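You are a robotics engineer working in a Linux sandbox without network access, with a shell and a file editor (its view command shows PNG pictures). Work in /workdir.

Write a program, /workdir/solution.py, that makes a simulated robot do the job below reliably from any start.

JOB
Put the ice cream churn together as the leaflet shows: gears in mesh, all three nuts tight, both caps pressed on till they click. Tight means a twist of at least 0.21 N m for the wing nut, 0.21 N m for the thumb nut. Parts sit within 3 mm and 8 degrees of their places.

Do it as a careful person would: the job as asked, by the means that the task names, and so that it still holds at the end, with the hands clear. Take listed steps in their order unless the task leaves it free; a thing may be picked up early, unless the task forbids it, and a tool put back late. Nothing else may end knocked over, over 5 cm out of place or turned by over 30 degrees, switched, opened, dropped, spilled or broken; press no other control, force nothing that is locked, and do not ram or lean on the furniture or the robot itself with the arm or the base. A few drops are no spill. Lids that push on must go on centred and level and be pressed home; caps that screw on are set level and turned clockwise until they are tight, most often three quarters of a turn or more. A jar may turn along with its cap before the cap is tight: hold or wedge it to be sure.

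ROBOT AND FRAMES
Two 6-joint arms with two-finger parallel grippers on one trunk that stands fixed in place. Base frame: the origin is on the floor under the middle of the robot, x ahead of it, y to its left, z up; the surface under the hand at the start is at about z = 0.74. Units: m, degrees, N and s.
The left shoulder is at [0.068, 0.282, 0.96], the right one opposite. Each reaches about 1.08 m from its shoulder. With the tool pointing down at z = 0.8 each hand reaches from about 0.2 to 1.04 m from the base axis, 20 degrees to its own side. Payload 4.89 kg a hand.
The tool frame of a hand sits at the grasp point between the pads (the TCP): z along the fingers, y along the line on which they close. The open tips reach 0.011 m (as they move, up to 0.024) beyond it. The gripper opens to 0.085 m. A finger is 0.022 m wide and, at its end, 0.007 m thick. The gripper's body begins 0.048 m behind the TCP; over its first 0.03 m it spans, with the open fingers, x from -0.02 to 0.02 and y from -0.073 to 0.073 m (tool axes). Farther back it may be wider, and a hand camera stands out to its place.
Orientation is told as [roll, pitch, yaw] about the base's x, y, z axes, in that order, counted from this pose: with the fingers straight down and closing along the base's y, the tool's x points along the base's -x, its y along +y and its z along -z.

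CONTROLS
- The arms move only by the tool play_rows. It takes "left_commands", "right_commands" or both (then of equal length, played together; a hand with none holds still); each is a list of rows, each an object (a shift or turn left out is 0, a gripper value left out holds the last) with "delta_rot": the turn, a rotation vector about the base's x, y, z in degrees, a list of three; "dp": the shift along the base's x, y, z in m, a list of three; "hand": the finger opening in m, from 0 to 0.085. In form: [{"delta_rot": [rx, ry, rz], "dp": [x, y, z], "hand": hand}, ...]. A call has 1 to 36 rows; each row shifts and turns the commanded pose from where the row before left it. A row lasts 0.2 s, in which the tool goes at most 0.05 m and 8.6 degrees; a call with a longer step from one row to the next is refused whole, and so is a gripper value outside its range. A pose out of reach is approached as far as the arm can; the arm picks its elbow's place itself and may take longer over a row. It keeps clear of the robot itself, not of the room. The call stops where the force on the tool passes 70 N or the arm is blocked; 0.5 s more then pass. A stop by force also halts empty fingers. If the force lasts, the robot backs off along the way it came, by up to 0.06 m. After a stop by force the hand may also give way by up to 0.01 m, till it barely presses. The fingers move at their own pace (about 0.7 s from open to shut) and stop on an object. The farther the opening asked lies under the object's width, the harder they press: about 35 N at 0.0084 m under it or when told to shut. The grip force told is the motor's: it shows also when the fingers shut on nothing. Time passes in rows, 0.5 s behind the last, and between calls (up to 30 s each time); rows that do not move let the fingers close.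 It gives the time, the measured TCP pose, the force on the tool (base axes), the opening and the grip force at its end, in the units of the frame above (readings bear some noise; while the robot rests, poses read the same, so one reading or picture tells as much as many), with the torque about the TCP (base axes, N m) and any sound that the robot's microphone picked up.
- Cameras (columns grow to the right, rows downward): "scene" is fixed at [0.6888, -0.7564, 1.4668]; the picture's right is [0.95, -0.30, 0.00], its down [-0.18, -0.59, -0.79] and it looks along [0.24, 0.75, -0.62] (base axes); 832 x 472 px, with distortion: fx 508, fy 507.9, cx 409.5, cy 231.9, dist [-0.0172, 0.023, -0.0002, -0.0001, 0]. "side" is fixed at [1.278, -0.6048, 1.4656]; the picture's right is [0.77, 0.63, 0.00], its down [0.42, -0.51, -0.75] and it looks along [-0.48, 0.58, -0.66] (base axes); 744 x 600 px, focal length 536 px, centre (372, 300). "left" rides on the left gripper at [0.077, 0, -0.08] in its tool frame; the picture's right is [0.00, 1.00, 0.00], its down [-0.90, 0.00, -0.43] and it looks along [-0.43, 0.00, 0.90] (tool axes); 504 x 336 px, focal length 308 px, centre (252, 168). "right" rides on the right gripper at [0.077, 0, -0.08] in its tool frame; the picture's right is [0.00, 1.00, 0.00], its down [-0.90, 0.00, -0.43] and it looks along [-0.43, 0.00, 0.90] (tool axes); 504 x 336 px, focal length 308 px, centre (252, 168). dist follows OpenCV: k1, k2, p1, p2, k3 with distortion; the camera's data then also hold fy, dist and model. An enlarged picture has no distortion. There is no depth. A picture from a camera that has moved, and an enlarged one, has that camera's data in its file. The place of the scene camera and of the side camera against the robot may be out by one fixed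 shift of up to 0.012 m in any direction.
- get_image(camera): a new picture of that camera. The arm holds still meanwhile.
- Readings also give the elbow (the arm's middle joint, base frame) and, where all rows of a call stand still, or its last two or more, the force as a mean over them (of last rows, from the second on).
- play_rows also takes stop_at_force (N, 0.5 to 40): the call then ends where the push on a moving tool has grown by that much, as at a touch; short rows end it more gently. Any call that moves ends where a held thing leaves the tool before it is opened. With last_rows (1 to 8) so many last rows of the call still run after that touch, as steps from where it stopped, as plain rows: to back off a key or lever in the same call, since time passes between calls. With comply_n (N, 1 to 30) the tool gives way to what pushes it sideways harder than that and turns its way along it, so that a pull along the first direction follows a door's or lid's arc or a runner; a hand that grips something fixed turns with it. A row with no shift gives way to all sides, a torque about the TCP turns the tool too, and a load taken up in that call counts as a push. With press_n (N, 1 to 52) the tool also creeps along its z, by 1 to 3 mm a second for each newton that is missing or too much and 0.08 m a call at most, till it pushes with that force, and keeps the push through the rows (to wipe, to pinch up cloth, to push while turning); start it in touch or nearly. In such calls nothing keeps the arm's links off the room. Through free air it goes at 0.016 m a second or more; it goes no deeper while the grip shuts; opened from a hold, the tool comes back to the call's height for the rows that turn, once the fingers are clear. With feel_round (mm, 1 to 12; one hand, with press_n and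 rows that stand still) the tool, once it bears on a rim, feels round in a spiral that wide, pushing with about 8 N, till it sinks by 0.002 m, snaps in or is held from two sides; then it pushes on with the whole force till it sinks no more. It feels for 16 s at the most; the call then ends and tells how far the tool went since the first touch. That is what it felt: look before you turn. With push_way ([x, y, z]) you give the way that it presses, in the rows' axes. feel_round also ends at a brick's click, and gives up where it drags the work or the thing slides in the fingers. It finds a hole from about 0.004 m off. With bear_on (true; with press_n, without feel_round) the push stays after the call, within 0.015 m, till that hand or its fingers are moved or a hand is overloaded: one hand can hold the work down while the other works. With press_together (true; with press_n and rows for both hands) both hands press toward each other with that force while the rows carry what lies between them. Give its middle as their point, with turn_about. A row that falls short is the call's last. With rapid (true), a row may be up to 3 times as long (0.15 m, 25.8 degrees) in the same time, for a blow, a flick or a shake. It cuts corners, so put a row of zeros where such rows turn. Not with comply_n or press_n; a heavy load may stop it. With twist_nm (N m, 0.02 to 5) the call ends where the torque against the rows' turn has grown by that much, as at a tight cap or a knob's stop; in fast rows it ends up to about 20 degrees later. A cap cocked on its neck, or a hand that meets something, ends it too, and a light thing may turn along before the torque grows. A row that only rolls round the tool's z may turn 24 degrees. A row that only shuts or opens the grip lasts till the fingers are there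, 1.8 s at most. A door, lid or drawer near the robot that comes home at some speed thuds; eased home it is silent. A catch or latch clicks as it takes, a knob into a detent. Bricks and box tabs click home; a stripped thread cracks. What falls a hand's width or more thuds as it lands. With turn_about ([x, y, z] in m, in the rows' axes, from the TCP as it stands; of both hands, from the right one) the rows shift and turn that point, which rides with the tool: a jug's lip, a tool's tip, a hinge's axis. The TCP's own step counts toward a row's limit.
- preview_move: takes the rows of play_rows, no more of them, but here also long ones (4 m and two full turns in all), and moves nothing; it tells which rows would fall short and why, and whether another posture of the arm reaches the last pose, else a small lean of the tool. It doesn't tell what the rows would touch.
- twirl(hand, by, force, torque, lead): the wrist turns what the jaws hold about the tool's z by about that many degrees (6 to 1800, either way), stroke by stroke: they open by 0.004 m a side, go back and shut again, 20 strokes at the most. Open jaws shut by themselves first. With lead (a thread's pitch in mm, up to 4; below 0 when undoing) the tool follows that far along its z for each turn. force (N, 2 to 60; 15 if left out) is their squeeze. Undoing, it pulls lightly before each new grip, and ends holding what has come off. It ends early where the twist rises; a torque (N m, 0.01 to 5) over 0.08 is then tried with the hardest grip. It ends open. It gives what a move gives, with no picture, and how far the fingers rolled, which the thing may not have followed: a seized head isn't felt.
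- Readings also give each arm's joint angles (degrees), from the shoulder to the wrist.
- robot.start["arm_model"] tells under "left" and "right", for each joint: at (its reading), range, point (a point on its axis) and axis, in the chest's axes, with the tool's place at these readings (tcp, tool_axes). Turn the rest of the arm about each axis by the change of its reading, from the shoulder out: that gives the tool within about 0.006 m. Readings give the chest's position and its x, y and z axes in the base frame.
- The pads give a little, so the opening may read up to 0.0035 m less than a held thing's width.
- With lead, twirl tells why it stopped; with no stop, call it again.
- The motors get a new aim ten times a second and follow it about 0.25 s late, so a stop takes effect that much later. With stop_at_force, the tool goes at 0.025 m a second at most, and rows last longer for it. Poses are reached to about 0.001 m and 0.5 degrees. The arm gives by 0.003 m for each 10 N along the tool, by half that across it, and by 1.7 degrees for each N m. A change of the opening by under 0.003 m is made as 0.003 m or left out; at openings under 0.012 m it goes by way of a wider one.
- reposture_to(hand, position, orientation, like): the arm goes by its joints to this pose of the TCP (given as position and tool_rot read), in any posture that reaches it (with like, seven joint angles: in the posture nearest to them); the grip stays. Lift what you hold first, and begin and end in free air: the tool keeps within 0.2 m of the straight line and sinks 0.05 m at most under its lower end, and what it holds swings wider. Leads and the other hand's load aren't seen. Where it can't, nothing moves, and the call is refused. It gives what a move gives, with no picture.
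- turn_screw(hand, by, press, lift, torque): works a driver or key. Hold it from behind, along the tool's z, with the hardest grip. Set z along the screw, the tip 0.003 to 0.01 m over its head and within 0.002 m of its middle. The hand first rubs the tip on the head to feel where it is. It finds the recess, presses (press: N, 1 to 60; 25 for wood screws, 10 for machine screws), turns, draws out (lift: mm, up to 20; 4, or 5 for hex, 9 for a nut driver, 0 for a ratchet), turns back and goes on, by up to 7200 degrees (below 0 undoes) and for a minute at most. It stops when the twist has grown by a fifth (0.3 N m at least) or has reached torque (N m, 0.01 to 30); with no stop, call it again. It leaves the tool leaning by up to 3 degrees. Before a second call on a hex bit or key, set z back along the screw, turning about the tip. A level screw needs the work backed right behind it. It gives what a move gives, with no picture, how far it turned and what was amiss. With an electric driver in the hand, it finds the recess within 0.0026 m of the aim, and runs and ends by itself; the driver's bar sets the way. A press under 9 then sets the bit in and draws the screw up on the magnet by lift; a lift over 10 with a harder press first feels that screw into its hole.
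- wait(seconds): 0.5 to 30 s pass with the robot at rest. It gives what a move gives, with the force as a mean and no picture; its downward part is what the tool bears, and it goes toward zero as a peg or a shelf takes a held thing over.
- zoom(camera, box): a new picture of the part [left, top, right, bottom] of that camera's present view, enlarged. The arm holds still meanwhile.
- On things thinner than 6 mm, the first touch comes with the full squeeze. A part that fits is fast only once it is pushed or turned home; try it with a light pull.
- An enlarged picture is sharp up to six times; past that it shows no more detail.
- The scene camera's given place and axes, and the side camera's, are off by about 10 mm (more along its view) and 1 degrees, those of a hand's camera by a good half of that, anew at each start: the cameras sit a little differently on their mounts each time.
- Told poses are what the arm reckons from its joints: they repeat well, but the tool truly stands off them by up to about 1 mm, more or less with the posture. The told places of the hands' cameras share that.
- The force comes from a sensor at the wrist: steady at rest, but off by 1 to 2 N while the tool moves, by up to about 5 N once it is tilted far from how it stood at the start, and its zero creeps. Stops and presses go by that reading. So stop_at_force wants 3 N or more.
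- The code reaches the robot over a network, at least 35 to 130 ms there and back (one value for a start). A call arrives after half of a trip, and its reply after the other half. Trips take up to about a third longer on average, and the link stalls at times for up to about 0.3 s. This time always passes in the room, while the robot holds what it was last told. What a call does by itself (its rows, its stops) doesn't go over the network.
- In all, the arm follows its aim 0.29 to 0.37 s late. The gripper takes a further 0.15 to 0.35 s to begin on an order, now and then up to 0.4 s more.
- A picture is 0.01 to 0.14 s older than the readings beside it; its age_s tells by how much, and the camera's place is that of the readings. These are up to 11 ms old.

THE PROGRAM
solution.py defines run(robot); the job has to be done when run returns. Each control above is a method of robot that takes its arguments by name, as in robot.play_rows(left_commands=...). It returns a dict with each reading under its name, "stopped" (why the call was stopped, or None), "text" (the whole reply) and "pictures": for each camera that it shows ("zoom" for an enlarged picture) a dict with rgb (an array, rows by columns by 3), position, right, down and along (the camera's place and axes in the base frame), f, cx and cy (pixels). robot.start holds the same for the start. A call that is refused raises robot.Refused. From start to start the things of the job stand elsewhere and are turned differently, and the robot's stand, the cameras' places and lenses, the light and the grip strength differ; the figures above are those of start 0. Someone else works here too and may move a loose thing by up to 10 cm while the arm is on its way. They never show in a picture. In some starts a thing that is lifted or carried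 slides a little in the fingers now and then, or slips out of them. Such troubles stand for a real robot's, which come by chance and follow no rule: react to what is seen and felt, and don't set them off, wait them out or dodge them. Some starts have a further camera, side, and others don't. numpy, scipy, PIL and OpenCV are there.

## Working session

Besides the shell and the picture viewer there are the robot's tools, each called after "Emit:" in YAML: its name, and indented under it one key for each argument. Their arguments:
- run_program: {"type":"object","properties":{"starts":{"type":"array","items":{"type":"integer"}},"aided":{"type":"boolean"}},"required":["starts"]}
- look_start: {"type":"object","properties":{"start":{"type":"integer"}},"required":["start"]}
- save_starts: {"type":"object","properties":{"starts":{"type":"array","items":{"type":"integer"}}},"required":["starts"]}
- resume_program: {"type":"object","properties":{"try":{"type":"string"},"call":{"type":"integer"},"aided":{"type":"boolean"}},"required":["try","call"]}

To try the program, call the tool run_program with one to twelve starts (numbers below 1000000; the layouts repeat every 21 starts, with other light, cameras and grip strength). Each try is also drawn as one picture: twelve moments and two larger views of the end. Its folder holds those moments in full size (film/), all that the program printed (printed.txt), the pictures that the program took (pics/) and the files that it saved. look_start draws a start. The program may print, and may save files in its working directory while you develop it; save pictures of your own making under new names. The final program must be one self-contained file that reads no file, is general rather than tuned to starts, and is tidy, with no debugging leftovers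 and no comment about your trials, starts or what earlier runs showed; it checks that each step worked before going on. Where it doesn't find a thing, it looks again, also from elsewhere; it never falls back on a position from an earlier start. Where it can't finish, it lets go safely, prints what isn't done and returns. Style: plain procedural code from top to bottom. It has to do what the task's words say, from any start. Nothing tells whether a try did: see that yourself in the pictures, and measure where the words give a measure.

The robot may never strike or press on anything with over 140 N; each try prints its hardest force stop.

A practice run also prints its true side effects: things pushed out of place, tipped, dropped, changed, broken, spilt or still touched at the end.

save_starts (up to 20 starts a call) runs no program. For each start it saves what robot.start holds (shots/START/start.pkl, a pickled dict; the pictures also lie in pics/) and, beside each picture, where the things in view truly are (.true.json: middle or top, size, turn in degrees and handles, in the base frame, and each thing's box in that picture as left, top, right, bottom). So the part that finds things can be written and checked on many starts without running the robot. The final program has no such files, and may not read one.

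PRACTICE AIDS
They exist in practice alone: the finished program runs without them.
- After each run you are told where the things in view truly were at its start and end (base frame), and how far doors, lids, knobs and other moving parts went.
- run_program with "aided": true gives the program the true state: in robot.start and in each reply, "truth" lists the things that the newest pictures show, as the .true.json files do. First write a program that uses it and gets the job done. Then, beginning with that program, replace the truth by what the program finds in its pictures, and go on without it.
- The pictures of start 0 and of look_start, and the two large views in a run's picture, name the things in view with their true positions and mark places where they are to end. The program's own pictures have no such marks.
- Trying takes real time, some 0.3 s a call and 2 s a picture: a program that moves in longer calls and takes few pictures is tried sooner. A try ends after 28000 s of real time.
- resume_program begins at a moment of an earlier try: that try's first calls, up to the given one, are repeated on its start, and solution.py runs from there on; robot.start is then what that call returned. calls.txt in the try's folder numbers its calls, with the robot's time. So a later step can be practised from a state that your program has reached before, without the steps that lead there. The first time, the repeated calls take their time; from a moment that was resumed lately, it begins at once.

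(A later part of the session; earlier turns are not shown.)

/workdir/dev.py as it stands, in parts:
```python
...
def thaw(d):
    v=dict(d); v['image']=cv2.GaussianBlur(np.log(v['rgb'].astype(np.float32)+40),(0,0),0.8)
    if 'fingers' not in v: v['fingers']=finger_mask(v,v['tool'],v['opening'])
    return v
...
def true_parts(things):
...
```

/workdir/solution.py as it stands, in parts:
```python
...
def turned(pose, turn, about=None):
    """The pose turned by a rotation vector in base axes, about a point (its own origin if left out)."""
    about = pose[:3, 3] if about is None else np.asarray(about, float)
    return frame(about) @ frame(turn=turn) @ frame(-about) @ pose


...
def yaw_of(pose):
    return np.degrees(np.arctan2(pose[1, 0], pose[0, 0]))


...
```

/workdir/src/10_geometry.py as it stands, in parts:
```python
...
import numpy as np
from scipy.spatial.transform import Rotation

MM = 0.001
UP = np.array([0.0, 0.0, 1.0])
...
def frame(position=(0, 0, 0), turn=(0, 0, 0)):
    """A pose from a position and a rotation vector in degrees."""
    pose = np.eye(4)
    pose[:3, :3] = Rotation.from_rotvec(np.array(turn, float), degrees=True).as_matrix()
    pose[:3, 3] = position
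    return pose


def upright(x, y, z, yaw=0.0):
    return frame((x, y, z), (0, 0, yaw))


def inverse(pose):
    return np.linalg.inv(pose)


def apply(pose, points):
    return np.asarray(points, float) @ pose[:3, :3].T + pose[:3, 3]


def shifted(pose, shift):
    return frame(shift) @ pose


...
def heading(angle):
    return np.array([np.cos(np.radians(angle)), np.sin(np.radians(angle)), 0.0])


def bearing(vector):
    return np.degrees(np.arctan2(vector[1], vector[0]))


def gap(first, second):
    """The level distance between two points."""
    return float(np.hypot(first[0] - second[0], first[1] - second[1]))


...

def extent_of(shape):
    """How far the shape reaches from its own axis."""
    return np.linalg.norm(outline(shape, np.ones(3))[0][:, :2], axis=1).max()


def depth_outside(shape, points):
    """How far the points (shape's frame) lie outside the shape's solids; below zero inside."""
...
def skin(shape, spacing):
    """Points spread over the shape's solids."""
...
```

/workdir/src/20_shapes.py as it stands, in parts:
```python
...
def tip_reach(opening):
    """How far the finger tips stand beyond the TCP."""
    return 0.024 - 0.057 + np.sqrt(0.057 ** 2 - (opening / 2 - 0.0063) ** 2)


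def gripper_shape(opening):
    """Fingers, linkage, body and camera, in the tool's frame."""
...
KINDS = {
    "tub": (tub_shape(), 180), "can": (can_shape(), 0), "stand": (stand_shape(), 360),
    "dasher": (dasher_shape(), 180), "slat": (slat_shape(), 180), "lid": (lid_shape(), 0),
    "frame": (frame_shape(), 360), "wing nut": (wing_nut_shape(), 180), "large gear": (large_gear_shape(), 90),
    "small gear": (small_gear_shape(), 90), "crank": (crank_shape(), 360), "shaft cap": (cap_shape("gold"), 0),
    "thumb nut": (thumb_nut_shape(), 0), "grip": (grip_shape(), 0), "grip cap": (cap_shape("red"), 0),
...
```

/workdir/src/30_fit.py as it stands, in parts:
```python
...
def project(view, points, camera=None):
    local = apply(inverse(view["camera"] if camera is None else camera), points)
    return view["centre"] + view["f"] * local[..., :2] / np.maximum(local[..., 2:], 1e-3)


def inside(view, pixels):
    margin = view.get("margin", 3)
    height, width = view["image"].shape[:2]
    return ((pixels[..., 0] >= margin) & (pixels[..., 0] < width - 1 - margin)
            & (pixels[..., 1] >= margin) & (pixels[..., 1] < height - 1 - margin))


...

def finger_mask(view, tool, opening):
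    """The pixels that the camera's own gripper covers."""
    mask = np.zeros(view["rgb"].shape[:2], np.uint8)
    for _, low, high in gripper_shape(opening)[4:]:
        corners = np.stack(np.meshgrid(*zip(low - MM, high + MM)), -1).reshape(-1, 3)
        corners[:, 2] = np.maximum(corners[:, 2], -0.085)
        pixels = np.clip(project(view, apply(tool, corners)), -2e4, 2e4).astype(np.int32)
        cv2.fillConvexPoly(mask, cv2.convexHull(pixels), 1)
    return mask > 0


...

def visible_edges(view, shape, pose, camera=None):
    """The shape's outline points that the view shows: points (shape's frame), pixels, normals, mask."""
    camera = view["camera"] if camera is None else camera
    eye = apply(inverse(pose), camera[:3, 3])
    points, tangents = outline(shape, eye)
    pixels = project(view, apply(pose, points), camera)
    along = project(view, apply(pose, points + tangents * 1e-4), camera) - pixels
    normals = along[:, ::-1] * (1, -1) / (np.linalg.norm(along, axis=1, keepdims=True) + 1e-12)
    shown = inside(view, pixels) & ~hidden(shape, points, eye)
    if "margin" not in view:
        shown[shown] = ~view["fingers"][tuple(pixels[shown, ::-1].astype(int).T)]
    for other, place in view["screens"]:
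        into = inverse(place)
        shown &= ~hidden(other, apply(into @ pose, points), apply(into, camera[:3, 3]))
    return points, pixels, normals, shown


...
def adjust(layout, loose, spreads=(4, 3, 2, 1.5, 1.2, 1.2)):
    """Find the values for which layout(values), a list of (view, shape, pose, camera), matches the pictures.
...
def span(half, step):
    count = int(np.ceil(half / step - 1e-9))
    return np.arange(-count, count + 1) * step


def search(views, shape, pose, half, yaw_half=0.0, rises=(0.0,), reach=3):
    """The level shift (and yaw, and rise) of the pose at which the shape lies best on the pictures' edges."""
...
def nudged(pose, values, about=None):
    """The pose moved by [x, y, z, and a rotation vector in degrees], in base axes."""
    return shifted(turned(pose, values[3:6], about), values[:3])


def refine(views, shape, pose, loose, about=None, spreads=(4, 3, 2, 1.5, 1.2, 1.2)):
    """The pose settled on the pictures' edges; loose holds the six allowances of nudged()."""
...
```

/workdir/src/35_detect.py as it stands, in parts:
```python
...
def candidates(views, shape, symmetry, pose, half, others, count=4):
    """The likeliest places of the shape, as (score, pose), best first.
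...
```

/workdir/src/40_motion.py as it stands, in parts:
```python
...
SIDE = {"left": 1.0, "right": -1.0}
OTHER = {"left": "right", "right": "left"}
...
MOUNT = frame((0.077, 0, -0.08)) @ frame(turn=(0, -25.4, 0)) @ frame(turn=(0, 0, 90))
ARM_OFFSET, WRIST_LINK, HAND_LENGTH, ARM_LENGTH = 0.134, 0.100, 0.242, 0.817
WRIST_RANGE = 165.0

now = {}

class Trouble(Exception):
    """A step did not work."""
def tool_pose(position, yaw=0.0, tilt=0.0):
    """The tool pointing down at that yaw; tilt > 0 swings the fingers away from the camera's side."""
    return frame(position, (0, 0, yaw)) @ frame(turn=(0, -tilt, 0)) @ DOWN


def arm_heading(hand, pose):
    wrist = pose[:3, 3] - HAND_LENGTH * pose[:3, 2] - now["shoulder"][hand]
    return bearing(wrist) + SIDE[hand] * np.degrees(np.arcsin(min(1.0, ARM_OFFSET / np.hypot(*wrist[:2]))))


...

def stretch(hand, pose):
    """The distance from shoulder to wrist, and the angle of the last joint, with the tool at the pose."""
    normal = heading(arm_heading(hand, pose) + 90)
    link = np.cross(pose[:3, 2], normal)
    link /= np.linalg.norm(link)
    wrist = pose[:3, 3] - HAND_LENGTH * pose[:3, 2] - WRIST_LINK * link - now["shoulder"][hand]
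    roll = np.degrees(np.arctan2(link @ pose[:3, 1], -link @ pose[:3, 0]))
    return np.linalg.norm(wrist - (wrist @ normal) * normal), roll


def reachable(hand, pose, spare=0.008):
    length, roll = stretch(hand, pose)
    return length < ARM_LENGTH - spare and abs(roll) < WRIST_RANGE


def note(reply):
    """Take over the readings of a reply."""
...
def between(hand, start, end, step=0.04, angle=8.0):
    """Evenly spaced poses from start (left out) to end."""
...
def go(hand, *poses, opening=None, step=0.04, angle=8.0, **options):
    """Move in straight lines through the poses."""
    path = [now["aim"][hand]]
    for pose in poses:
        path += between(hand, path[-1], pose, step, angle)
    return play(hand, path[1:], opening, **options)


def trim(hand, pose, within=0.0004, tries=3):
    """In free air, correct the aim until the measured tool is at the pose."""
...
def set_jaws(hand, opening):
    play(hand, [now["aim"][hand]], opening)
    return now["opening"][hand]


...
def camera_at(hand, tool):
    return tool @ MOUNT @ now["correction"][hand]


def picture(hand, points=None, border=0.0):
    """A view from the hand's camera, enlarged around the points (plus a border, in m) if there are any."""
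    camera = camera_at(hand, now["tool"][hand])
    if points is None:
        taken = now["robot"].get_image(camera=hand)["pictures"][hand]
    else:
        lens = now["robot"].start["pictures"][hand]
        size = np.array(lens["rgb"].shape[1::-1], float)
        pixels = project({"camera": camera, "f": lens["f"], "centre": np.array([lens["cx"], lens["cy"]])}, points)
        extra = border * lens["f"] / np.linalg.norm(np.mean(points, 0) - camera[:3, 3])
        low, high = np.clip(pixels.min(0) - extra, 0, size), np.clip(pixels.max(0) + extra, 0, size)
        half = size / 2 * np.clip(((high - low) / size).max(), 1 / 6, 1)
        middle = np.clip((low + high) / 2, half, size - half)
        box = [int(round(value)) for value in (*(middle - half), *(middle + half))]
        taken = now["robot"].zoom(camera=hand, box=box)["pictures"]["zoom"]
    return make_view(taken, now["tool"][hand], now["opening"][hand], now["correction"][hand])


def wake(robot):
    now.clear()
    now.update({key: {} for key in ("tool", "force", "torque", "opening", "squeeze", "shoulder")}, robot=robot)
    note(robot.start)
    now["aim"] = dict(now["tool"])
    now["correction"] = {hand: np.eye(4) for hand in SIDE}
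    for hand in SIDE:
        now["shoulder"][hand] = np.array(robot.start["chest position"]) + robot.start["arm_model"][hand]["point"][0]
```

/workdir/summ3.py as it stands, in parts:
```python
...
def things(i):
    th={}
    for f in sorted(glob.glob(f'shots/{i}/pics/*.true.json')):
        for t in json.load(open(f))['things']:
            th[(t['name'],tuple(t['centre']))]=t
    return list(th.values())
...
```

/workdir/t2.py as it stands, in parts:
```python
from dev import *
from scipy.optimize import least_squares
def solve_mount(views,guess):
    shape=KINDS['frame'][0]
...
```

View /workdir/v/a.png

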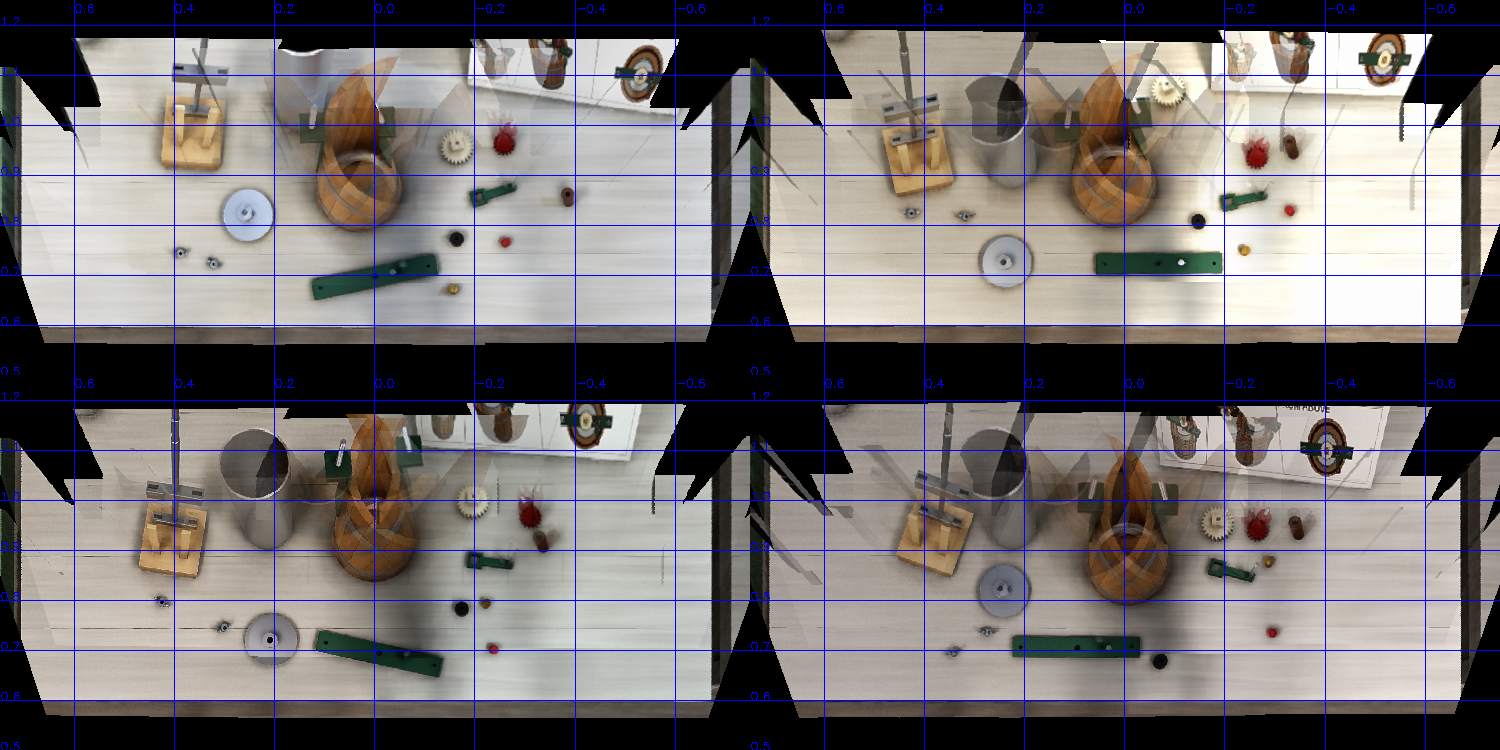

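```bash
cd /workdir && cat > src/50_world.py <<'E'


# ---------------------------------------------------------------- where things are, and room for the hands

SKINS = {kind: skin(shape, 0.002 if extent_of(shape) < 0.04 else 0.004) for kind, (shape, _) in KINDS.items()}
COARSE_SKINS = {kind: skin(shape, 0.006 if extent_of(shape) < 0.04 else 0.012) for kind, (shape, _) in KINDS.items()}


def kind_of(name):
    return name.rstrip(" 12")


def shape_of(name):
    return KINDS[kind_of(name)][0]


def pose_of(name):
    for hand, (held, hold) in now["held"].items():
        if held == name:
            return now["tool"][hand] @ hold
    return now["parts"][name]


def scenery(*left_out):
    """The poses, by name, of all known things but those."""
    return {name: pose_of(name) for name in now["parts"] if name not in left_out}


def body_of(name, pose=None):
    return apply(pose_of(name) if pose is None else pose, COARSE_SKINS[kind_of(name)])


def cloud_of(places):
    return np.vstack([np.full((1, 3), 9.0)] + [apply(pose, SKINS[kind_of(name)]) for name, pose in places.items()])


def segment_distance(points, start, end):
    along = end - start
    share = np.clip((points - start) @ along / (along @ along + 1e-12), 0, 1)
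    return np.linalg.norm(points - start - share[:, None] * along, axis=1)


def hand_room(hand, tool, opening, cloud):
    """The least distance from the gripper and wrist to the cloud's points, and from its bulk to the table."""
    shape = gripper_shape(opening)
    local = apply(inverse(tool), cloud)
    near = local[(local[:, 2] < 0.05) & (np.abs(local[:, 0] - 0.02) < 0.105) & (np.abs(local[:, 1]) < 0.12)]
    room = min(0.025, depth_outside(shape, near).min(initial=1.0))
    bulk = np.vstack([corners_of(item) for item in shape[:4] if item[0] == "box"])
    room = min(room, apply(tool, bulk)[:, 2].min() - now["table"][hand])
    joints = wrist_joints(hand, tool)
    if joints[:, 2].min() < cloud[1:, 2].max(initial=0) + 0.09:
        room = min(room, *(segment_distance(cloud, a, b).min() - 0.06 for a, b in zip(joints, joints[1:])))
    return min(room, joints[:, 2].min() - 0.06 - now["table"][hand])


def part_room(name, pose, places):
    """The least distance from a part at the pose to the other things."""
    body, room = body_of(name, pose), 0.05
    for other, place in places.items():
        if gap(place[:3, 3], body.mean(0)) < 0.05 + np.ptp(body[:, :2], axis=0).max() + extent_of(shape_of(other)):
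            room = min(room, depth_outside(shape_of(other), apply(inverse(place), body)).min())
    return room


def raised(hand, pose, height):
    """The pose at that height (if it is lower), drawn toward the shoulder as far as the arm needs."""
    pose = shifted(pose, (0, 0, max(0.0, height - pose[2, 3])))
    inward = heading(bearing(now["shoulder"][hand] - pose[:3, 3]))
    while stretch(hand, pose)[0] > ARM_LENGTH - 0.008:
        pose = shifted(pose, 0.004 * inward)
    return pose


def route(hand, goal, opening):
    """Way points up, across and down to the goal that keep the hand and its load clear of things."""
    held, hold = now["held"].get(hand, (None, None))
    places, start = scenery(held), now["aim"][hand]
    cloud = cloud_of(places)
    for height in np.arange(min(start[2, 3], goal[2, 3]), 1.2, 0.02):
        ends = raised(hand, start, height), raised(hand, goal, height)
        if all(hand_room(hand, tool, opening, cloud) > 0.018
               and (not held or part_room(held, tool @ hold, places) > 0.018
                    and body_of(held, tool @ hold)[:, 2].min() > now["table"][hand] + 0.012)
               for tool in [ends[0]] + between(hand, *ends, 0.02, 12.0)):
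            return [*ends, goal]
    raise Trouble("there is no free way for the " + hand + " hand")


def travel(hand, goal, opening=None):
    """Take the hand, and what it holds, to the goal over the top of things."""
    if gap(now["aim"][OTHER[hand]][:3, 3], goal[:3, 3]) < 0.35:
        park(OTHER[hand])
    stopped = go(hand, *route(hand, goal, max(now["opening"][hand], opening or 0.0)), opening=opening)
    if stopped:
        raise Trouble("the " + hand + " hand was stopped on its way: " + stopped)


def park(hand):
    goal = tool_pose(now["shoulder"][hand] + (0.48, 0.0, 0.1))
    if gap(now["aim"][hand][:3, 3], goal[:3, 3]) > 0.01:
        go(hand, *route(hand, goal, now["opening"][hand]))
E
cat > src/60_look.py <<'E'


# ---------------------------------------------------------------- looking for parts

BENCH = ((0.615, 1.12), (-0.6, 0.6))
SURVEY = {"left": ((0.68, 0.05, 0), (0.68, 0.36, 0), (0.8, 0.14, 12), (0.8, 0.38, 12)),
          "right": ((0.68, -0.05, 0), (0.68, -0.36, 0), (0.8, -0.14, 12), (0.8, -0.38, 12))}


def screened(view, name):
    """The view, told which other things may hide the named part."""
    eye, target = view["camera"][:3, 3], body_of(name).mean(0)
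    reach = np.linalg.norm(body_of(name) - target, axis=1).max()
    view["screens"] = [(shape_of(other), place) for other, place in scenery(name).items()
                       if segment_distance(body_of(other), eye, target).min() < reach + 0.01]
    return view


def close_up(hand, name, border=0.012):
    return screened(picture(hand, body_of(name), border), name)


def share_in_sight(hand, tool, name, opening=0.085):
    """How much of a part's outline the camera would see from that pose of the tool."""
    view = dict(now["lens"][hand], camera=camera_at(hand, tool))
    view["fingers"] = finger_mask(view, tool, opening)
    shape, pose = shape_of(name), pose_of(name)
    everything = visible_edges(dict(view, margin=-1e4, screens=[]), shape, pose)[3].sum()
    return visible_edges(screened(view, name), shape, pose)[3].sum() / everything


def viewpoint(hand, name, turn=0.0, above=0.1):
    """A free pose of the tool with a clear, steep view of the part, as near that turn of the wrist as may be."""
    body, cloud = body_of(name), cloud_of(scenery())
    middle, best = np.append(body.mean(0)[:2], body[:, 2].max()), None
    options = [(abs(swing) / 400 + tilt / 150 + rise * 1.5, swing, tilt, rise)
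               for swing in (0, 45, -45, 90, -90, 135, -135) for tilt in (0, 12, 24) for rise in (0, 0.06, 0.12, 0.18)]
    for cost, swing, tilt, rise in sorted(options):
        if best and best[0] < cost:
            break
        yaw = arm_heading(hand, tool_pose(middle)) + turn + swing
        tool = tool_pose(middle, yaw, tilt)
        tool = raised(hand, shifted(tool, -(above + rise) * tool[:3, 2]), 0.0)
        if reachable(hand, tool) and hand_room(hand, tool, 0.085, cloud) > 0.018:
            cost += 1.5 * (1 - share_in_sight(hand, tool, name)) + gap(tool[:3, 3], middle)
            best = min(best or (np.inf,), (cost, tool), key=lambda entry: entry[0])
    if not best:
        raise Trouble("the " + name + " can't be looked at")
    return best[1]


def settle(views, name, half, loose=None):
    """Fit a part that stands level near its known pose. Returns the pose and the share of its outline found."""
    shape, symmetry = KINDS[kind_of(name)]
    pose, _ = search(views, shape, pose_of(name), half, 10.0 * bool(symmetry))
    return refine(views, shape, pose, loose or (0.004, 0.004, 0.0005, 0, 0, 4 * bool(symmetry)))


def solve_mount(views, guess):
    """The correction to the camera's told place that makes all views of the gear frame agree."""
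    shape = KINDS["frame"][0]
    marks = np.array([[110, 0, 10], [-110, 0, 10], [0, 0, 10], [0, 20, 10], [0, -20, 10]]) * MM
    seen = []
    for view in views:
        pose, _ = search([view], shape, guess, 0.03, 4, rises=span(0.02, 0.01))
        pose, _ = refine([view], shape, pose, (0.005, 0.005, 0.008, 1, 1, 2))
        seen.append(project(view, apply(pose, marks)))

    def unpack(values):
        return frame(values[:3], values[3:6]), nudged(guess, [*values[6:9], 0, 0, values[9]])

    def misfit(values):
        correction, pose = unpack(values)
        errors = [project(view, apply(pose, marks), view["told"] @ correction) - pixels for view, pixels in zip(views, seen)]
        return np.append(errors, values[8] / 0.003)

    def layout(values):
        correction, pose = unpack(rough + values)
        return [(view, shape, pose, view["told"] @ correction) for view in views]

    loose = np.array([0.003] * 3 + [0.5] * 3 + [0.003] * 3 + [1.0])
    rough = least_squares(misfit, np.zeros(10), loss="soft_l1", x_scale=loose).x
    fine, support = adjust(layout, loose)
    return (*unpack(rough + fine), support)


def calibrate(hand):
    """Find how the hand's camera really sits, and the table's height, from views all round the gear frame."""
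    middle = now["parts"]["frame"][:3, 3] + (-0.03, 0.02 * SIDE[hand], 0.22)
    facing = arm_heading(hand, tool_pose(middle))
    stations = [((0, 0, 0), facing + turn * SIDE[hand], 0) for turn in (-135, -45, 45, 135)]
    stations += [((-0.02, -0.09, 0), 0, 0), ((-0.02, 0.09, 0), 0, 0), ((-0.12, 0, 0), 0, 20), ((0, 0, 0.1), 0, -10)]
    views = []
    for shift, yaw, tilt in stations:
        travel(hand, raised(hand, tool_pose(middle + shift, yaw, tilt), 0.0))
        views.append(picture(hand, body_of("frame"), 0.03))
    correction, pose, support = solve_mount(views, now["parts"]["frame"])
    if support < 0.65:
        raise Trouble("the " + hand + " camera could not be calibrated")
    now["correction"][hand], now["parts"]["frame"], now["table"][hand] = correction, pose, pose[2, 3]


def survey(hand):
    """Wide views of the hand's half of the bench."""
    views = []
    for x, y, tilt in SURVEY[hand]:
        travel(hand, raised(hand, tool_pose((x, y, now["table"][hand] + 0.28), 0.0, tilt), 0.0), 0.085)
        views.append(dict(picture(hand), hand=hand))
    return views


def spot(name, views, middle=None, half=None):
    """The likeliest standing places of a part in wide views, around a point or on the whole bench."""
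    others = [(shape_of(other), place) for other, place in scenery(name).items()]
    for view in views:
        view["screens"] = others
    if middle is None:
        middle, half = np.mean(BENCH, 1), np.ptp(BENCH, axis=1) / 2
    pose = upright(middle[0], middle[1], np.mean(list(now["table"].values())))
    return [trial for score, trial in candidates(views, *KINDS[kind_of(name)], pose, half, others) if score > 0.3]
E
python3 - <<'E'
p='/workdir/src/40_motion.py'; s=open(p).read()
old=s[s.index('def stretch('):s.index('def reachable')]
new='''def wrist_link(hand, pose):
    """The level normal of the arm's plane, and the direction of the link between the first two wrist joints."""
    normal = heading(arm_heading(hand, pose) + 90)
    link = np.cross(pose[:3, 2], normal)
    return normal, link / np.linalg.norm(link)


def wrist_joints(hand, pose):
    """The two wrist joints behind the tool and the end of the forearm."""
    normal, link = wrist_link(hand, pose)
    second = pose[:3, 3] - HAND_LENGTH * pose[:3, 2]
    first = second - WRIST_LINK * link
    return np.array([second, first, first - ((first - now["shoulder"][hand]) @ normal) * normal])


def stretch(hand, pose):
    """The distance from shoulder to wrist, and the angle of the last joint, with the tool at the pose."""
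    link = wrist_link(hand, pose)[1]
    roll = np.degrees(np.arctan2(link @ pose[:3, 1], -link @ pose[:3, 0]))
    return np.linalg.norm(wrist_joints(hand, pose)[2] - now["shoulder"][hand]), roll


'''
s=s.replace(old,new)
old=s[s.index('def picture('):]
new='''def picture(hand, points=None, border=0.0):
    """A view from the hand's camera, enlarged around the points (plus a border, in m) if there are any."""
    camera = camera_at(hand, now["tool"][hand])
    if points is None:
        taken = now["robot"].get_image(camera=hand)["pictures"][hand]
    else:
        lens = now["lens"][hand]
        size, pixels = np.array(lens["size"], float), project(lens, points, camera)
        extra = border * lens["f"] / np.linalg.norm(np.mean(points, 0) - camera[:3, 3])
        low, high = np.clip(pixels.min(0) - extra, 0, size), np.clip(pixels.max(0) + extra, 0, size)
        half = size / 2 * np.clip(((high - low) / size).max(), 1 / 6, 1)
        middle = np.clip((low + high) / 2, half, size - half)
        box = [int(round(value)) for value in (*(middle - half), *(middle + half))]
        taken = now["robot"].zoom(camera=hand, box=box)["pictures"]["zoom"]
    return make_view(taken, now["tool"][hand], now["opening"][hand], now["correction"][hand])


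def wake(robot):
    now.clear()
    for key in ("tool", "force", "torque", "opening", "squeeze", "shoulder", "lens", "correction", "table", "parts", "held"):
        now[key] = {}
    note(robot.start)
    now["robot"], now["aim"] = robot, dict(now["tool"])
    for hand in SIDE:
        now["shoulder"][hand] = np.array(robot.start["chest position"]) + robot.start["arm_model"][hand]["point"][0]
        now["lens"][hand] = lens_of(robot.start["pictures"][hand])
        now["correction"][hand], now["table"][hand] = np.eye(4), TABLE_HEIGHT
'''
s=s.replace(old,new).replace("WRIST_RANGE = 165.0\n","WRIST_RANGE = 165.0\nTABLE_HEIGHT = 0.74\n")
open(p,'w').write(s)
p='/workdir/src/30_fit.py'; s=open(p).read()
s=s.replace('height, width = view["image"].shape[:2]','width, height = view["size"]')
old=s[s.index('def finger_mask('):s.index('def visible_edges')]
new='''def lens_of(taken):
    return {"f": taken["f"], "centre": np.array([taken["cx"], taken["cy"]]) - 0.5, "size": taken["rgb"].shape[1::-1]}


def finger_mask(view, tool, opening):
    """The pixels that the camera's own gripper covers."""
    mask = np.zeros(view["size"][::-1], np.uint8)
    for item in gripper_shape(opening)[4:]:
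        corners = corners_of(item, 0.7 * MM)
        corners[:, 2] = np.maximum(corners[:, 2], -0.085)
        pixels = np.clip(project(view, apply(tool, corners)), -2e4, 2e4).astype(np.int32)
        cv2.fillConvexPoly(mask, cv2.convexHull(pixels), 1)
    return mask > 0


def make_view(taken, tool, opening, correction):
    """A picture ready for fitting. The camera's place comes from the tool's reading, its axes from the picture."""
    told = tool @ MOUNT
    told[:3, :3] = Rotation.from_matrix(np.column_stack([taken[k] for k in ("right", "down", "along")])).as_matrix()
    image = cv2.GaussianBlur(np.log(taken["rgb"].astype(np.float32) + 40.0), (0, 0), 0.8)
    view = dict(lens_of(taken), told=told, camera=told @ correction, rgb=taken["rgb"], image=image, screens=[])
    view["fingers"] = finger_mask(view, tool, opening)
    return view


'''
s=s.replace(old,new)
open(p,'w').write(s)
p='/workdir/src/10_geometry.py'; s=open(p).read()
s=s.replace('''def extent_of(''','''def corners_of(box, margin=0.0):
    return np.stack(np.meshgrid(*zip(box[1] - margin, box[2] + margin)), -1).reshape(-1, 3)


def extent_of(''').replace("from scipy.spatial","from scipy.optimize import least_squares\nfrom scipy.spatial")
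open(p,'w').write(s)
p='/workdir/dev.py'; s=open(p).read()
s=s.replace("    if 'fingers' not in v:","    v['size']=v['rgb'].shape[1::-1]\n    if 'fingers' not in v:")
open(p,'w').write(s)
E
cat > src/70_handle.py <<'E'


# ---------------------------------------------------------------- taking hold of parts

# kind: its grips, as (offset of the grip from the part's axis, height of the grip's middle, lowest height of the finger
# tips, width, room for the open fingers (all mm), turns of the hand against the part)
ALL_ROUND = tuple(range(0, 360, 15))
GRIPS = {
    "tub": [((0, 90), 124, 106, 11, 26, (0, 180))],
    "can": [((0, side * 46.5), 109, 98, 3, 16, ALL_ROUND) for side in (1, -1)],
    "dasher": [((0, 0), 126, 112, 10, 24, ALL_ROUND)],
    "slat": [((x, 0), 83, 74, 6, 12, (0, 180)) for x in (0, 3, -3)],
    "lid": [((0, 0), 18, 11.5, 27.6, 16, ALL_ROUND)],
    "frame": [((0, 0), 6, 2, 40, 18, (0, 180))],
    "wing nut": [((0, 0), 6, 2, 16, 14, (0, 180))],
    "large gear": [((0, 0), 15, 10.5, 22, 16, (0, 90, 180, 270))],
    "small gear": [((0, 0), 28, 19, 27.4, 14, ALL_ROUND)],
    "crank": [((0, 0), 6, 2, 29.7, 14, (0, 180))],
    "shaft cap": [((0, 0), 8, 3, 17.8, 14, ALL_ROUND)],
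    "grip cap": [((0, 0), 8, 3, 17.8, 14, ALL_ROUND)],
    "thumb nut": [((0, 0), 10, 4.5, 26.4, 14, ALL_ROUND)],
    "grip": [((0, 0), 27, 18, 23.7, 14, ALL_ROUND)],
}


def grasps(name, tilt):
    """The ways to hold a part with the tool tilted about its closing line: (tool in the part's frame, width, opening)."""
    ways = []
    for (x, y), middle, lowest, width, room, turns in GRIPS[kind_of(name)]:
        beyond = (middle - lowest - 11 * abs(np.sin(np.radians(tilt)))) / np.cos(np.radians(tilt))
        back = frame((0, 0, beyond * MM - tip_reach(width * MM)))
        for turn in turns:
            place = apply(upright(0, 0, 0, turn * (turns is ALL_ROUND)), (x * MM, y * MM, middle * MM))
            ways.append((tool_pose(place, turn, tilt) @ back, width * MM, (width + room) * MM))
    return ways


def station_cost(hand, tool, opening, cloud, rise, memory):
    """How awkward it is for the hand to be at a pose and to rise from it; infinite if it can't."""
    key = (id(cloud), *np.round(tool[:3].ravel(), 4))
    if key not in memory:
        memory[key] = np.inf
        if reachable(hand, tool) and reachable(hand, shifted(tool, rise * UP)):
            room = min(hand_room(hand, shifted(tool, share * rise * UP), opening, cloud) for share in (0, 0.4, 1))
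            if room > 0.0005:
                memory[key] = max(0.0, 1 - room / 0.012) ** 2 * 3 + (stretch(hand, tool)[1] / 150) ** 2 / 2
    return memory[key]


def plan_grasp(hand, name, goals, lift, depth, tilts=(0, 8, 16, 24, 32), places=None):
    """The least awkward way to take the part, lift it straight up, and lower it by depth to one of the goals.

    Returns (cost, tool in the part's frame, width, opening, goal), or None."""
    places = scenery(name) if places is None else places
    cloud, memory, best = cloud_of(places), {}, None
    for size in tilts:
        if best and best[0] < size / 12:
            break
        for tilt in {size, -size}:
            for grasp, width, opening in grasps(name, tilt):
                cost = size / 12 + station_cost(hand, pose_of(name) @ grasp, opening, cloud, lift, memory)
                for goal in goals if cost < (best or (np.inf,))[0] else ():
                    total = cost + station_cost(hand, goal @ grasp, min(opening, width + 0.01), cloud, depth, memory)
                    if total < (best or (np.inf,))[0]:
                        best = (total, grasp, width, opening, goal)
    return best


def equivalents(name, pose):
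    """The poses in which the part looks the same."""
    return [pose @ upright(0, 0, 0, turn) for turn in range(0, 360, KINDS[kind_of(name)][1] or 15)]
E
cat > t6.py <<'E'
from dev import *
from summ3 import things
now.update(held={},table={'left':.74,'right':.74},tool={},correction={'left':np.eye(4),'right':np.eye(4)})
def setup(s):
    now['parts']={}
    for k,P in true_parts(list(things(s).values()) if isinstance(things(s),dict) else things(s)):
        if k not in KINDS: continue
        n=k
        if k in ('slat','wing nut'): n=k+(' 2' if k+' 1' in now['parts'] else ' 1')
        now['parts'][n]=P
SEQ=[('can','left',(0,0,12,0),.03,.13),('dasher','left',(0,0,17,0),.03,.125),('slat 1','left',(32,0,16,0),.03,.085),('slat 2','left',(-32,0,16,0),.03,.085),('lid','left',(0,0,124,0),.03,.07),('frame','right',(0,0,150,0),.03,.045),
 ('wing nut 1','left',(110,0,160,0),.03,.02),('wing nut 2','left',(-110,0,160,0),.03,.02),('large gear','right',(0,0,160,0),.03,.035),('small gear','right',(50,0,160,11.25),.03,.04),('crank','right',(50,0,196.3,-78.75),.03,.03),('shaft cap','right',(0,0,178.4,0),.03,.02),('thumb nut','right',(50,0,206.3,0),.03,.02),('grip','right',(62.9,-64.7,205.3,0),.03,.055),('grip cap','right',(62.9,-64.7,243,0),.03,.02)]
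if __name__=='__main__':
  for s in map(int,sys.argv[1:]):
    setup(s); t=time.time(); tub=upright(.72,0.01,.74,-90); now['parts']['tub']=tub; now['parts']['frame']=upright(.74,-.5,.74,0); out=[]
    for n,h,(x,y,z,yaw),lift,depth in SEQ:
        if n not in now['parts']: out.append(n+' ?'); continue
        G=tub@upright(x*MM,y*MM,z*MM,yaw); b=plan_grasp(h,n,equivalents(n,G),lift,depth,(0,8,16,24,32,40,48))
        if b: out.append(f'{n}:{b[0]:.1f}/{np.degrees(np.arccos(-b[1][2,2])):.0f}') if b[0]>.5 else None
        else: out.append(n+':NONE')
        now['parts'][n]=G
    print(s,f'{time.time()-t:.0f}s',' '.join(out))
E
python3 t6.py 0 1 2 3 4 5 6 7 8 9 > a.txt & python3 t6.py 10 11 12 13 14 15 16 17 18 19; wait; cat a.txt
```

```text
10 11s slat 1:NONE slat 2:NONE wing nut 1:2.1/0 wing nut 2:2.2/0 crank:0.8/0 shaft cap:1.2/0 thumb nut:0.8/0 grip cap:0.9/0
11 11s slat 1:NONE slat 2:NONE wing nut 1:2.2/0 wing nut 2:2.2/0 large gear:0.7/8 small gear:0.7/8 crank:0.7/0 shaft cap:1.2/0 thumb nut:0.8/0 grip cap:0.9/0
12 11s dasher:0.7/8 slat 1:NONE slat 2:NONE wing nut 1:2.1/0 wing nut 2:2.2/0 large gear:0.7/8 crank:0.7/0 shaft cap:1.2/0 thumb nut:0.8/0 grip cap:0.9/0
13 12s slat 1:NONE slat 2:NONE wing nut 1:2.2/0 wing nut 2:2.2/0 crank:0.7/0 shaft cap:1.2/0 thumb nut:0.8/0 grip cap:0.9/0
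14 12s dasher:0.7/8 slat 1:NONE slat 2:NONE wing nut 1:2.2/0 wing nut 2:2.3/0 large gear:3.4/40 crank:0.8/0 shaft cap:1.2/0 thumb nut:0.8/0 grip cap:0.9/0
15 12s can:1.3/16 slat 1:NONE slat 2:NONE wing nut 1:2.2/0 wing nut 2:2.2/0 large gear:0.7/8 crank:0.6/0 shaft cap:1.2/0 thumb nut:0.8/0 grip cap:0.9/0
16 12s dasher:0.7/8 slat 1:NONE slat 2:NONE wing nut 1:2.1/0 wing nut 2:2.2/0 large gear:0.7/8 small gear:0.7/8 crank:0.8/0 shaft cap:1.2/0 thumb nut:0.8/0 grip cap:0.9/0
17 11s slat 1:NONE slat 2:NONE wing nut 1:2.1/0 wing nut 2:2.1/0 large gear:1.4/16 crank:0.7/0 shaft cap:1.2/0 thumb nut:0.8/0 grip cap:0.9/0
18 10s slat 1:NONE slat 2:NONE wing nut 1:2.1/0 wing nut 2:2.1/0 large gear:0.7/8 crank:0.7/0 shaft cap:1.2/0 thumb nut:0.8/0 grip cap:0.9/0
19 11s dasher:0.7/8 slat 1:NONE slat 2:NONE lid:0.8/8 wing nut 1:2.9/0 wing nut 2:2.2/0 crank:0.7/0 shaft cap:1.2/0 thumb nut:0.8/0 grip cap:0.9/0
0 13s slat 1:NONE slat 2:NONE wing nut 1:2.1/0 wing nut 2:2.2/0 large gear:0.7/8 small gear:0.7/8 crank:0.7/0 shaft cap:1.2/0 thumb nut:2.0/16 grip cap:0.9/0
1 11s slat 1:NONE slat 2:NONE wing nut 1:2.2/0 wing nut 2:4.7/0 large gear:0.7/8 crank:0.7/0 shaft cap:1.2/0 thumb nut:0.8/0 grip cap:0.9/0
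2 12s dasher:0.7/8 slat 1:NONE slat 2:NONE wing nut 1:2.1/0 wing nut 2:2.2/0 large gear:0.7/8 crank:0.8/0 shaft cap:1.2/0 thumb nut:0.8/0 grip cap:0.9/0
3 13s can:2.0/24 dasher:1.3/16 slat 1:NONE slat 2:NONE wing nut 1:2.1/0 wing nut 2:2.2/0 large gear:0.7/8 small gear:0.7/8 crank:0.8/0 shaft cap:1.3/0 thumb nut:0.8/0 grip cap:0.9/0
4 13s slat 1:NONE slat 2:NONE wing nut 1:2.1/0 wing nut 2:2.1/0 crank:0.7/0 shaft cap:1.2/0 thumb nut:0.8/0 grip cap:0.9/0
5 28s slat 1:NONE slat 2:NONE wing nut 1:2.2/0 wing nut 2:2.2/0 large gear:0.7/8 crank:0.7/0 shaft cap:1.2/0 thumb nut:6.7/40 grip cap:0.9/0
6 10s dasher:0.7/8 slat 1:NONE slat 2:NONE wing nut 1:2.1/0 wing nut 2:2.2/0 large gear:0.7/8 crank:0.7/0 shaft cap:1.2/0 thumb nut:0.8/0 grip cap:0.9/0
7 10s can:1.4/16 dasher:0.7/8 slat 1:NONE slat 2:NONE wing nut 1:2.1/0 wing nut 2:2.2/0 large gear:0.7/8 crank:0.7/0 shaft cap:1.3/0 thumb nut:0.8/0 grip cap:0.9/0
8 9s slat 1:NONE slat 2:NONE wing nut 1:2.6/0 wing nut 2:2.2/0 large gear:0.7/8 small gear:0.7/8 crank:0.7/0 shaft cap:1.2/0 thumb nut:0.8/0 grip cap:0.9/0
9 8s dasher:1.4/16 slat 1:NONE slat 2:NONE wing nut 1:2.1/0 wing nut 2:2.2/0 crank:0.7/0 shaft cap:1.2/0 thumb nut:0.8/0 grip cap:0.9/0
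```

```bash
cd /workdir && head -8 runs/010_start3/calls.txt; tail -2 runs/010_start3/calls.txt; tail -30 runs/009_start0/printed.txt | cut -c1-220; grep -n "stopped\|Stopped" -r runs/00*/printed.txt | head -5
```

```text
1 1.1 s play_rows
2 2.8 s play_rows
3 7.5 s play_rows
4 7.5 s zoom
5 15.1 s play_rows
6 15.1 s zoom
7 18.2 s play_rows
8 18.2 s zoom
61 76.8 s get_image
62 79.1 s play_rows
(np.float64(0.6913267171497683), np.float64(138.248290400848)) [21.8, 37.8, 0.0, 64.5, 102.0, 90.0, -138.3] [ 0.1 -0.7 -0.5]
(np.float64(0.6903206191622736), np.float64(93.5252654070832)) [21.7, 37.7, 0.0, 64.8, 102.4, 89.8, -93.5] [-0.1 -0.5  0. ]
(np.float64(0.6893261556611007), np.float64(48.360989293656445)) [21.6, 37.5, 0.0, 65.0, 102.6, 89.8, -48.4] [-0.1 -0.1  0. ]
(np.float64(0.688750195029137), np.float64(3.216686276931727)) [21.7, 37.5, 0.0, 65.1, 102.8, 89.9, -3.2] [-0.2 -0.2  0. ]
(np.float64(0.6888073009217814), np.float64(-41.638200990884826)) [21.8, 37.5, 0.0, 65.0, 102.8, 90.1, 41.6] [-0.2 -0.2  0.1]
(np.float64(0.6898574318635389), np.float64(-86.8917911037069)) [21.8, 37.6, 0.0, 64.8, 102.5, 90.2, 86.9] [-0.2 -0.3  0. ]
(np.float64(0.6904834412411065), np.float64(-132.0752737154519)) [21.8, 37.7, 0.0, 64.6, 102.2, 90.1, 132.1] [-0.2 -0.3  0. ]
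(np.float64(0.7365941411344267), np.float64(-21.575784693814956)) [21.7, 36.0, 0.0, 51.2, 87.4, 89.9, 21.5] [0.1 0.2 1.1]
(np.float64(0.6318659348398566), np.float64(-22.54744563450238)) [22.6, 39.5, 0.0, 78.8, 118.5, 90.0, 22.6] [0.  0.3 0.5]
(np.float64(0.5913279179696294), np.float64(-15.454845643006585)) [15.5, 32.6, 0.0, 87.3, 120.2, 89.8, 15.5] [-0.4  0.3  0.8]
(np.float64(0.6887983782633903), np.float64(-28.772555647530538)) [28.8, 45.3, 0.0, 65.2, 110.6, 89.9, 28.8] [0.3 0.7 0.8]
(np.float64(0.4778768618387714), np.float64(-28.23477750232238)) [30.8, 24.1, 0.0, 108.5, 154.6, 102.3, 28.3] [ 0.3 -1.   0.7]
(np.float64(0.8016759929550269), np.float64(-18.273701701866987)) [19.0, 57.5, 0.0, 22.0, 65.4, 85.4, 18.2] [-0.4 -0.4  1.5]
(np.float64(0.71105852172436), np.float64(134.6951151662875)) [24.7, 41.1, 0.0, 59.1, 100.3, 90.0, 134.7] [-0.2  0.6 -0.5]
(np.float64(0.7110752101949928), np.float64(89.66365286372995)) [24.7, 41.1, 0.0, 59.0, 100.2, 89.9, 89.7] [-0.2  0.6 -0.8]
(np.float64(0.7111554622918168), np.float64(44.818538012056656)) [24.6, 41.1, 0.0, 58.9, 100.1, 89.8, 44.8] [-0.1  0.5 -0.8]
(np.float64(0.711988572107476), np.float64(-0.2808243497894705)) [24.6, 41.2, 0.0, 58.8, 99.9, 89.8, -0.3] [ 0.   0.5 -0.9]
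(np.float64(0.711463247469368), np.float64(-45.33653440653567)) [24.7, 41.2, 0.0, 58.9, 100.1, 89.9, -45.3] [ 0.1  0.6 -0.8]
(np.float64(0.7118022951964899), np.float64(-90.34570028452237)) [24.7, 41.2, 0.0, 58.8, 100.0, 89.9, -90.3] [ 0.1  0.6 -0.7]
(np.float64(0.7125938024493155), np.float64(-135.41699341473992)) [24.7, 41.3, 0.0, 58.6, 99.8, 90.0, -135.5] [ 0.2  0.6 -0.7]
(np.float64(0.7563377725201731), np.float64(24.854356922900244)) [24.7, 40.2, 0.0, 44.5, 84.9, 89.9, 24.9] [-0.3  0.6 -1.1]
(np.float64(0.6562949953587379), np.float64(25.747496251907766)) [25.6, 42.8, 0.0, 73.2, 115.9, 89.9, 25.8] [ 0.1  0.9 -1.5]
(np.float64(0.7162746437492687), np.float64(31.631687401523173)) [31.5, 49.5, 0.0, 57.6, 107.0, 90.0, 31.7] [-0.4  0.4 -0.9]
(np.float64(0.6121474153568289), np.float64(18.964535540272937)) [18.9, 35.3, 0.0, 83.0, 118.4, 89.7, 19.0] [ 0.3  0.3 -1.2]
(np.float64(0.5070655096832782), np.float64(31.969243236259608)) [34.4, 27.3, 0.0, 103.4, 151.8, 103.6, 32.0] [-0.3  1.1 -1.3]
(np.float64(0.8165976898006865), np.float64(21.0539717496889)) [21.5, 66.9, 0.0, 3.9, 57.3, 84.4, 21.0] [-1.6  0.5 -1.5]
runs/002_start0/printed.txt:25:dict_keys(['stopped', 'text', 't', 'left_position', 'left_tool_rot', 'left_contact_force', 'left_ft_torque', 'left_opening', 'left_gripper_force', 'left_joint angles', 'left_elbow', 'right_position', 'right_tool_rot', 'right_contact_force', 'right_ft_torque', 'right_opening', 'right_gripper_force', 'right_joint angles', 'right_elbow', "right joints allow a turn about the tool's z of", 'chest position', 'chest axes', 'truth', 'pictures'])
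```

```bash
cd /workdir && cat >> src/60_look.py <<'E'


def confirm(hand, name, half=0.008):
    """Look at a part from where the hand is. If it is about where it was, note its pose and return True."""
    pose, support = settle([close_up(hand, name, half + 0.006)], name, half)
    if support > 0.55:
        now["parts"][name] = pose
    return support > 0.55


def adopt(hand, name, guesses):
    """Look closely at the guessed places of a part in turn, until it is found at one."""
    for guess in guesses:
        now["parts"][name] = guess
        travel(hand, viewpoint(hand, name), 0.085)
        if confirm(hand, name):
            return True
    return False


def nearer_hand(pose):
    return "left" if pose[1, 3] > 0 else "right"
E
cat >> src/70_handle.py <<'E'


def locate(hand, name):
    if not adopt(hand, name, [pose_of(name)]):
        raise Trouble("the " + name + " is not where it was")


def grasp_part(hand, name, goals, lift, depth, tilts=(0, 8, 16, 24, 32, 40, 48)):
    """Close the hand on a part so that it can go to one of the goals. Returns that goal."""
    locate(hand, name)
    plan = plan_grasp(hand, name, goals, lift, depth, tilts)
    if not plan:
        raise Trouble("there is no room to take the " + name)
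    _, grasp, width, opening, goal = plan
    tool = pose_of(name) @ grasp
    rise = body_of(name)[:, 2].max() - tool[2, 3] + 0.04
    travel(hand, raised(hand, tool, tool[2, 3] + rise), opening)
    if not confirm(hand, name, 0.004):
        raise Trouble("the " + name + " is not where it was")
    tool = pose_of(name) @ grasp
    go(hand, raised(hand, tool, tool[2, 3] + rise))
    if go(hand, tool, stop_at_force=8):
        raise Trouble("the hand met something at the " + name)
    trim(hand, tool)
    if abs(set_jaws(hand, 0.0) + 0.001 - width) > 0.0035:
        raise Trouble("the hand missed the " + name)
    now["held"][hand] = (name, inverse(now["tool"][hand]) @ pose_of(name))
    now["release"][hand] = min(opening, width + 0.01)
    return goal


def let_go(hand, rise=None):
    """Open the fingers and take them up, clear of the part."""
    name = now["held"][hand][0]
    now["parts"][name] = pose_of(name)
    del now["held"][hand]
    set_jaws(hand, now["release"][hand])
    tool = now["aim"][hand]
    go(hand, raised(hand, tool, body_of(name)[:, 2].max() + 0.04))


def tool_for(hand, pose):
    """The tool's pose that puts the held part at the pose."""
    return pose @ inverse(now["held"][hand][1])
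E
sed -i 's/"table", "parts", "held"):/"table", "parts", "held", "release"):/' src/40_motion.py
cat > dbg.py <<'E'


# ======== development helpers
import pickle, time, base64, zlib
np.set_printoptions(suppress=True,linewidth=200,precision=4)
VIEWS=[]
class Counted:
    def __init__(s,r,n=0): s.r=r; s.n=n; s.start=r.start; s.Refused=r.Refused; s.truth=r.start.get('truth')
    def __getattr__(s,k):
        f=getattr(s.r,k)
        def call(**a):
            s.n+=1; r=f(**a)
            if r.get('truth'): s.truth=r['truth']
            if k not in('zoom','get_image'):
                opts={x:y for x,y in a.items() if not x.endswith('commands')}
                if r.get('stopped') or opts or TRACE:
                    h=a.get('hand') or ('left' if 'left_commands' in a else 'right' if 'right_commands' in a else LAST[0]); LAST[0]=h
                    if r.get('stopped') or TRACE or set(opts)-{'stop_at_force'}: print(f'  #{s.n}',k,opts,line_of(r,h))
            return r
        return call
TRACE=False; LAST=['left']
def line_of(r,h):
    return ' '.join(map(str,[h[0],r.get('t'),r[h+'_position'],r[h+'_tool_rot'],'F',r[h+'_contact_force'],'T',r[h+'_ft_torque'],'op',r[h+'_opening'],r[h+'_gripper_force'],r['stopped'] or '',*extra(r)]))
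def keep(tag,hand,v,**k):
    d={a:b for a,b in v.items() if a not in ('image','maps','screens','fingers')}
    d.update(screens=[],tag=tag,hand=hand,tool=now['tool'][hand].copy(),opening=now['opening'][hand],tools=dict(now['tool']),openings=dict(now['opening']),parts=scenery(),held=dict(now['held']),call=now['robot'].n,**k); VIEWS.append(d); return v
def dump(): pickle.dump(VIEWS,open('views.pkl','wb'))
def extra(r):
    return [l for l in r['text'].split('\n') if not l.startswith(('t:','left_','right_','chest','left joints','right joints'))]
def brief(h,tag=''): print(tag,line_of(now['reply'],h))
def truth():
    T={}
    for t in now['robot'].truth or []:
        n=t['name']
        while n in T: n+='2'
        T[n]=t
    return T
def show(P,ref=None):
    if ref is not None: P=inverse(ref)@P
    l=np.cross(UP,P[:3,2]); return f'{(P[:3,3]*1e3).round(1)} yaw {yaw_of(P):.1f} lean {np.degrees(l[:2]).round(1)}'
def checkpoint(tag):
    print('CHECK',tag,'call',now['robot'].n,'t',now['reply'].get('t'))
    pickle.dump((now['robot'].n,{k:v for k,v in now.items() if k not in('robot','reply')}),open(f'state_{tag.replace(" ","_")}.pkl','wb'))
STATE=None
def begin(robot):
    if STATE:
        n,st=pickle.loads(zlib.decompress(base64.b64decode(STATE))); now.clear(); now.update(st); now['robot']=Counted(robot,n); now['reply']=robot.start
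    else: wake(Counted(robot))
_settle=settle
def settle(views,name,half,*a,**k):
    p,s=_settle(views,name,half,*a,**k); print(f'  settle {name} {s:.2f}',show(p),'moved',((p-pose_of(name))[:3,3]*1e3).round(1))
    for v in views: keep('settle '+name,min(SIDE,key=lambda h:gap(now['tool'][h][:3,3],v['camera'][:3,3])),v,name=name,pose=p)
    return p,s
def run(robot):
    begin(robot)
    try: main()
    except Trouble as e: print('TROUBLE',e)
    finally: dump()
E
cat > mk.sh <<'E'
#!/bin/bash
# usage: mk.sh exp.py [state.pkl] -> dev solution
cd /workdir; cat src/*.py dbg.py "$1" > solution.py
if [ -n "$2" ]; then python3 -c "
import sys,base64,zlib,pickle
b=open('$2','rb').read(); open('solution.py','a').write('\nSTATE=%r\n'%base64.b64encode(zlib.compress(b))); print('resume at call',pickle.loads(b)[0])"; fi
python3 -m py_compile solution.py
E
cat > exp.py <<'E'
def main():
    wide=survey('right')+survey('left')
    now['parts']['frame']=spot('frame',wide)[0]; print(show(now['parts']['frame']))
    for h in ('left','right'):
        calibrate(h); print(h,show(now['correction'][h]),show(now['parts']['frame']))
    for v in wide: v['camera']=v['told']@now['correction'][v['hand']]; keep('survey',v['hand'],v)
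    for n in ('tub','stand','lid','can','crank','small gear','large gear','shaft cap','grip cap','grip','thumb nut','wing nut 1','wing nut 2'):
        now['parts'][n]=spot(n,wide)[0]; print(n,show(now['parts'][n]))
        if n=='stand':
            S=now['parts'][n]
            now['parts'].update({'dasher':S@frame((0,.029,.015)),'slat 1':S@frame((.025,-.029,.008)),'slat 2':S@frame((-.025,-.029,.008))})
    checkpoint('found')
    h='right'
    goal=grasp_part(h,'frame',[upright(.76,-.5,now['table'][h],y) for y in (0,180)],.02,.02); brief(h,'grasped')
    go(h,shifted(now['aim'][h],(0,0,.02))); brief(h,'lifted')
    keep('held',h,close_up(h,'frame'))
    travel(h,tool_for(h,shifted(goal,(0,0,.015)))); brief(h,'over')
    go(h,tool_for(h,shifted(goal,(0,0,-.003))),stop_at_force=4); brief(h,'down')
    let_go(h); confirm(h,'frame')
    checkpoint('aside')
    h='left'
    goal=upright(.72,.01,now['table'][h],-90)
    goal=grasp_part(h,'tub',[goal,turned(goal,(0,0,180))],0,0,(0,)); brief(h,'grasped')
    go(h,tool_for(h,goal),step=.01,angle=2,stop_at_force=15); brief(h,'dragged')
    let_go(h); locate(h,'tub')
    checkpoint('tub')
E
./mk.sh exp.py
```

```text
(no output)
```

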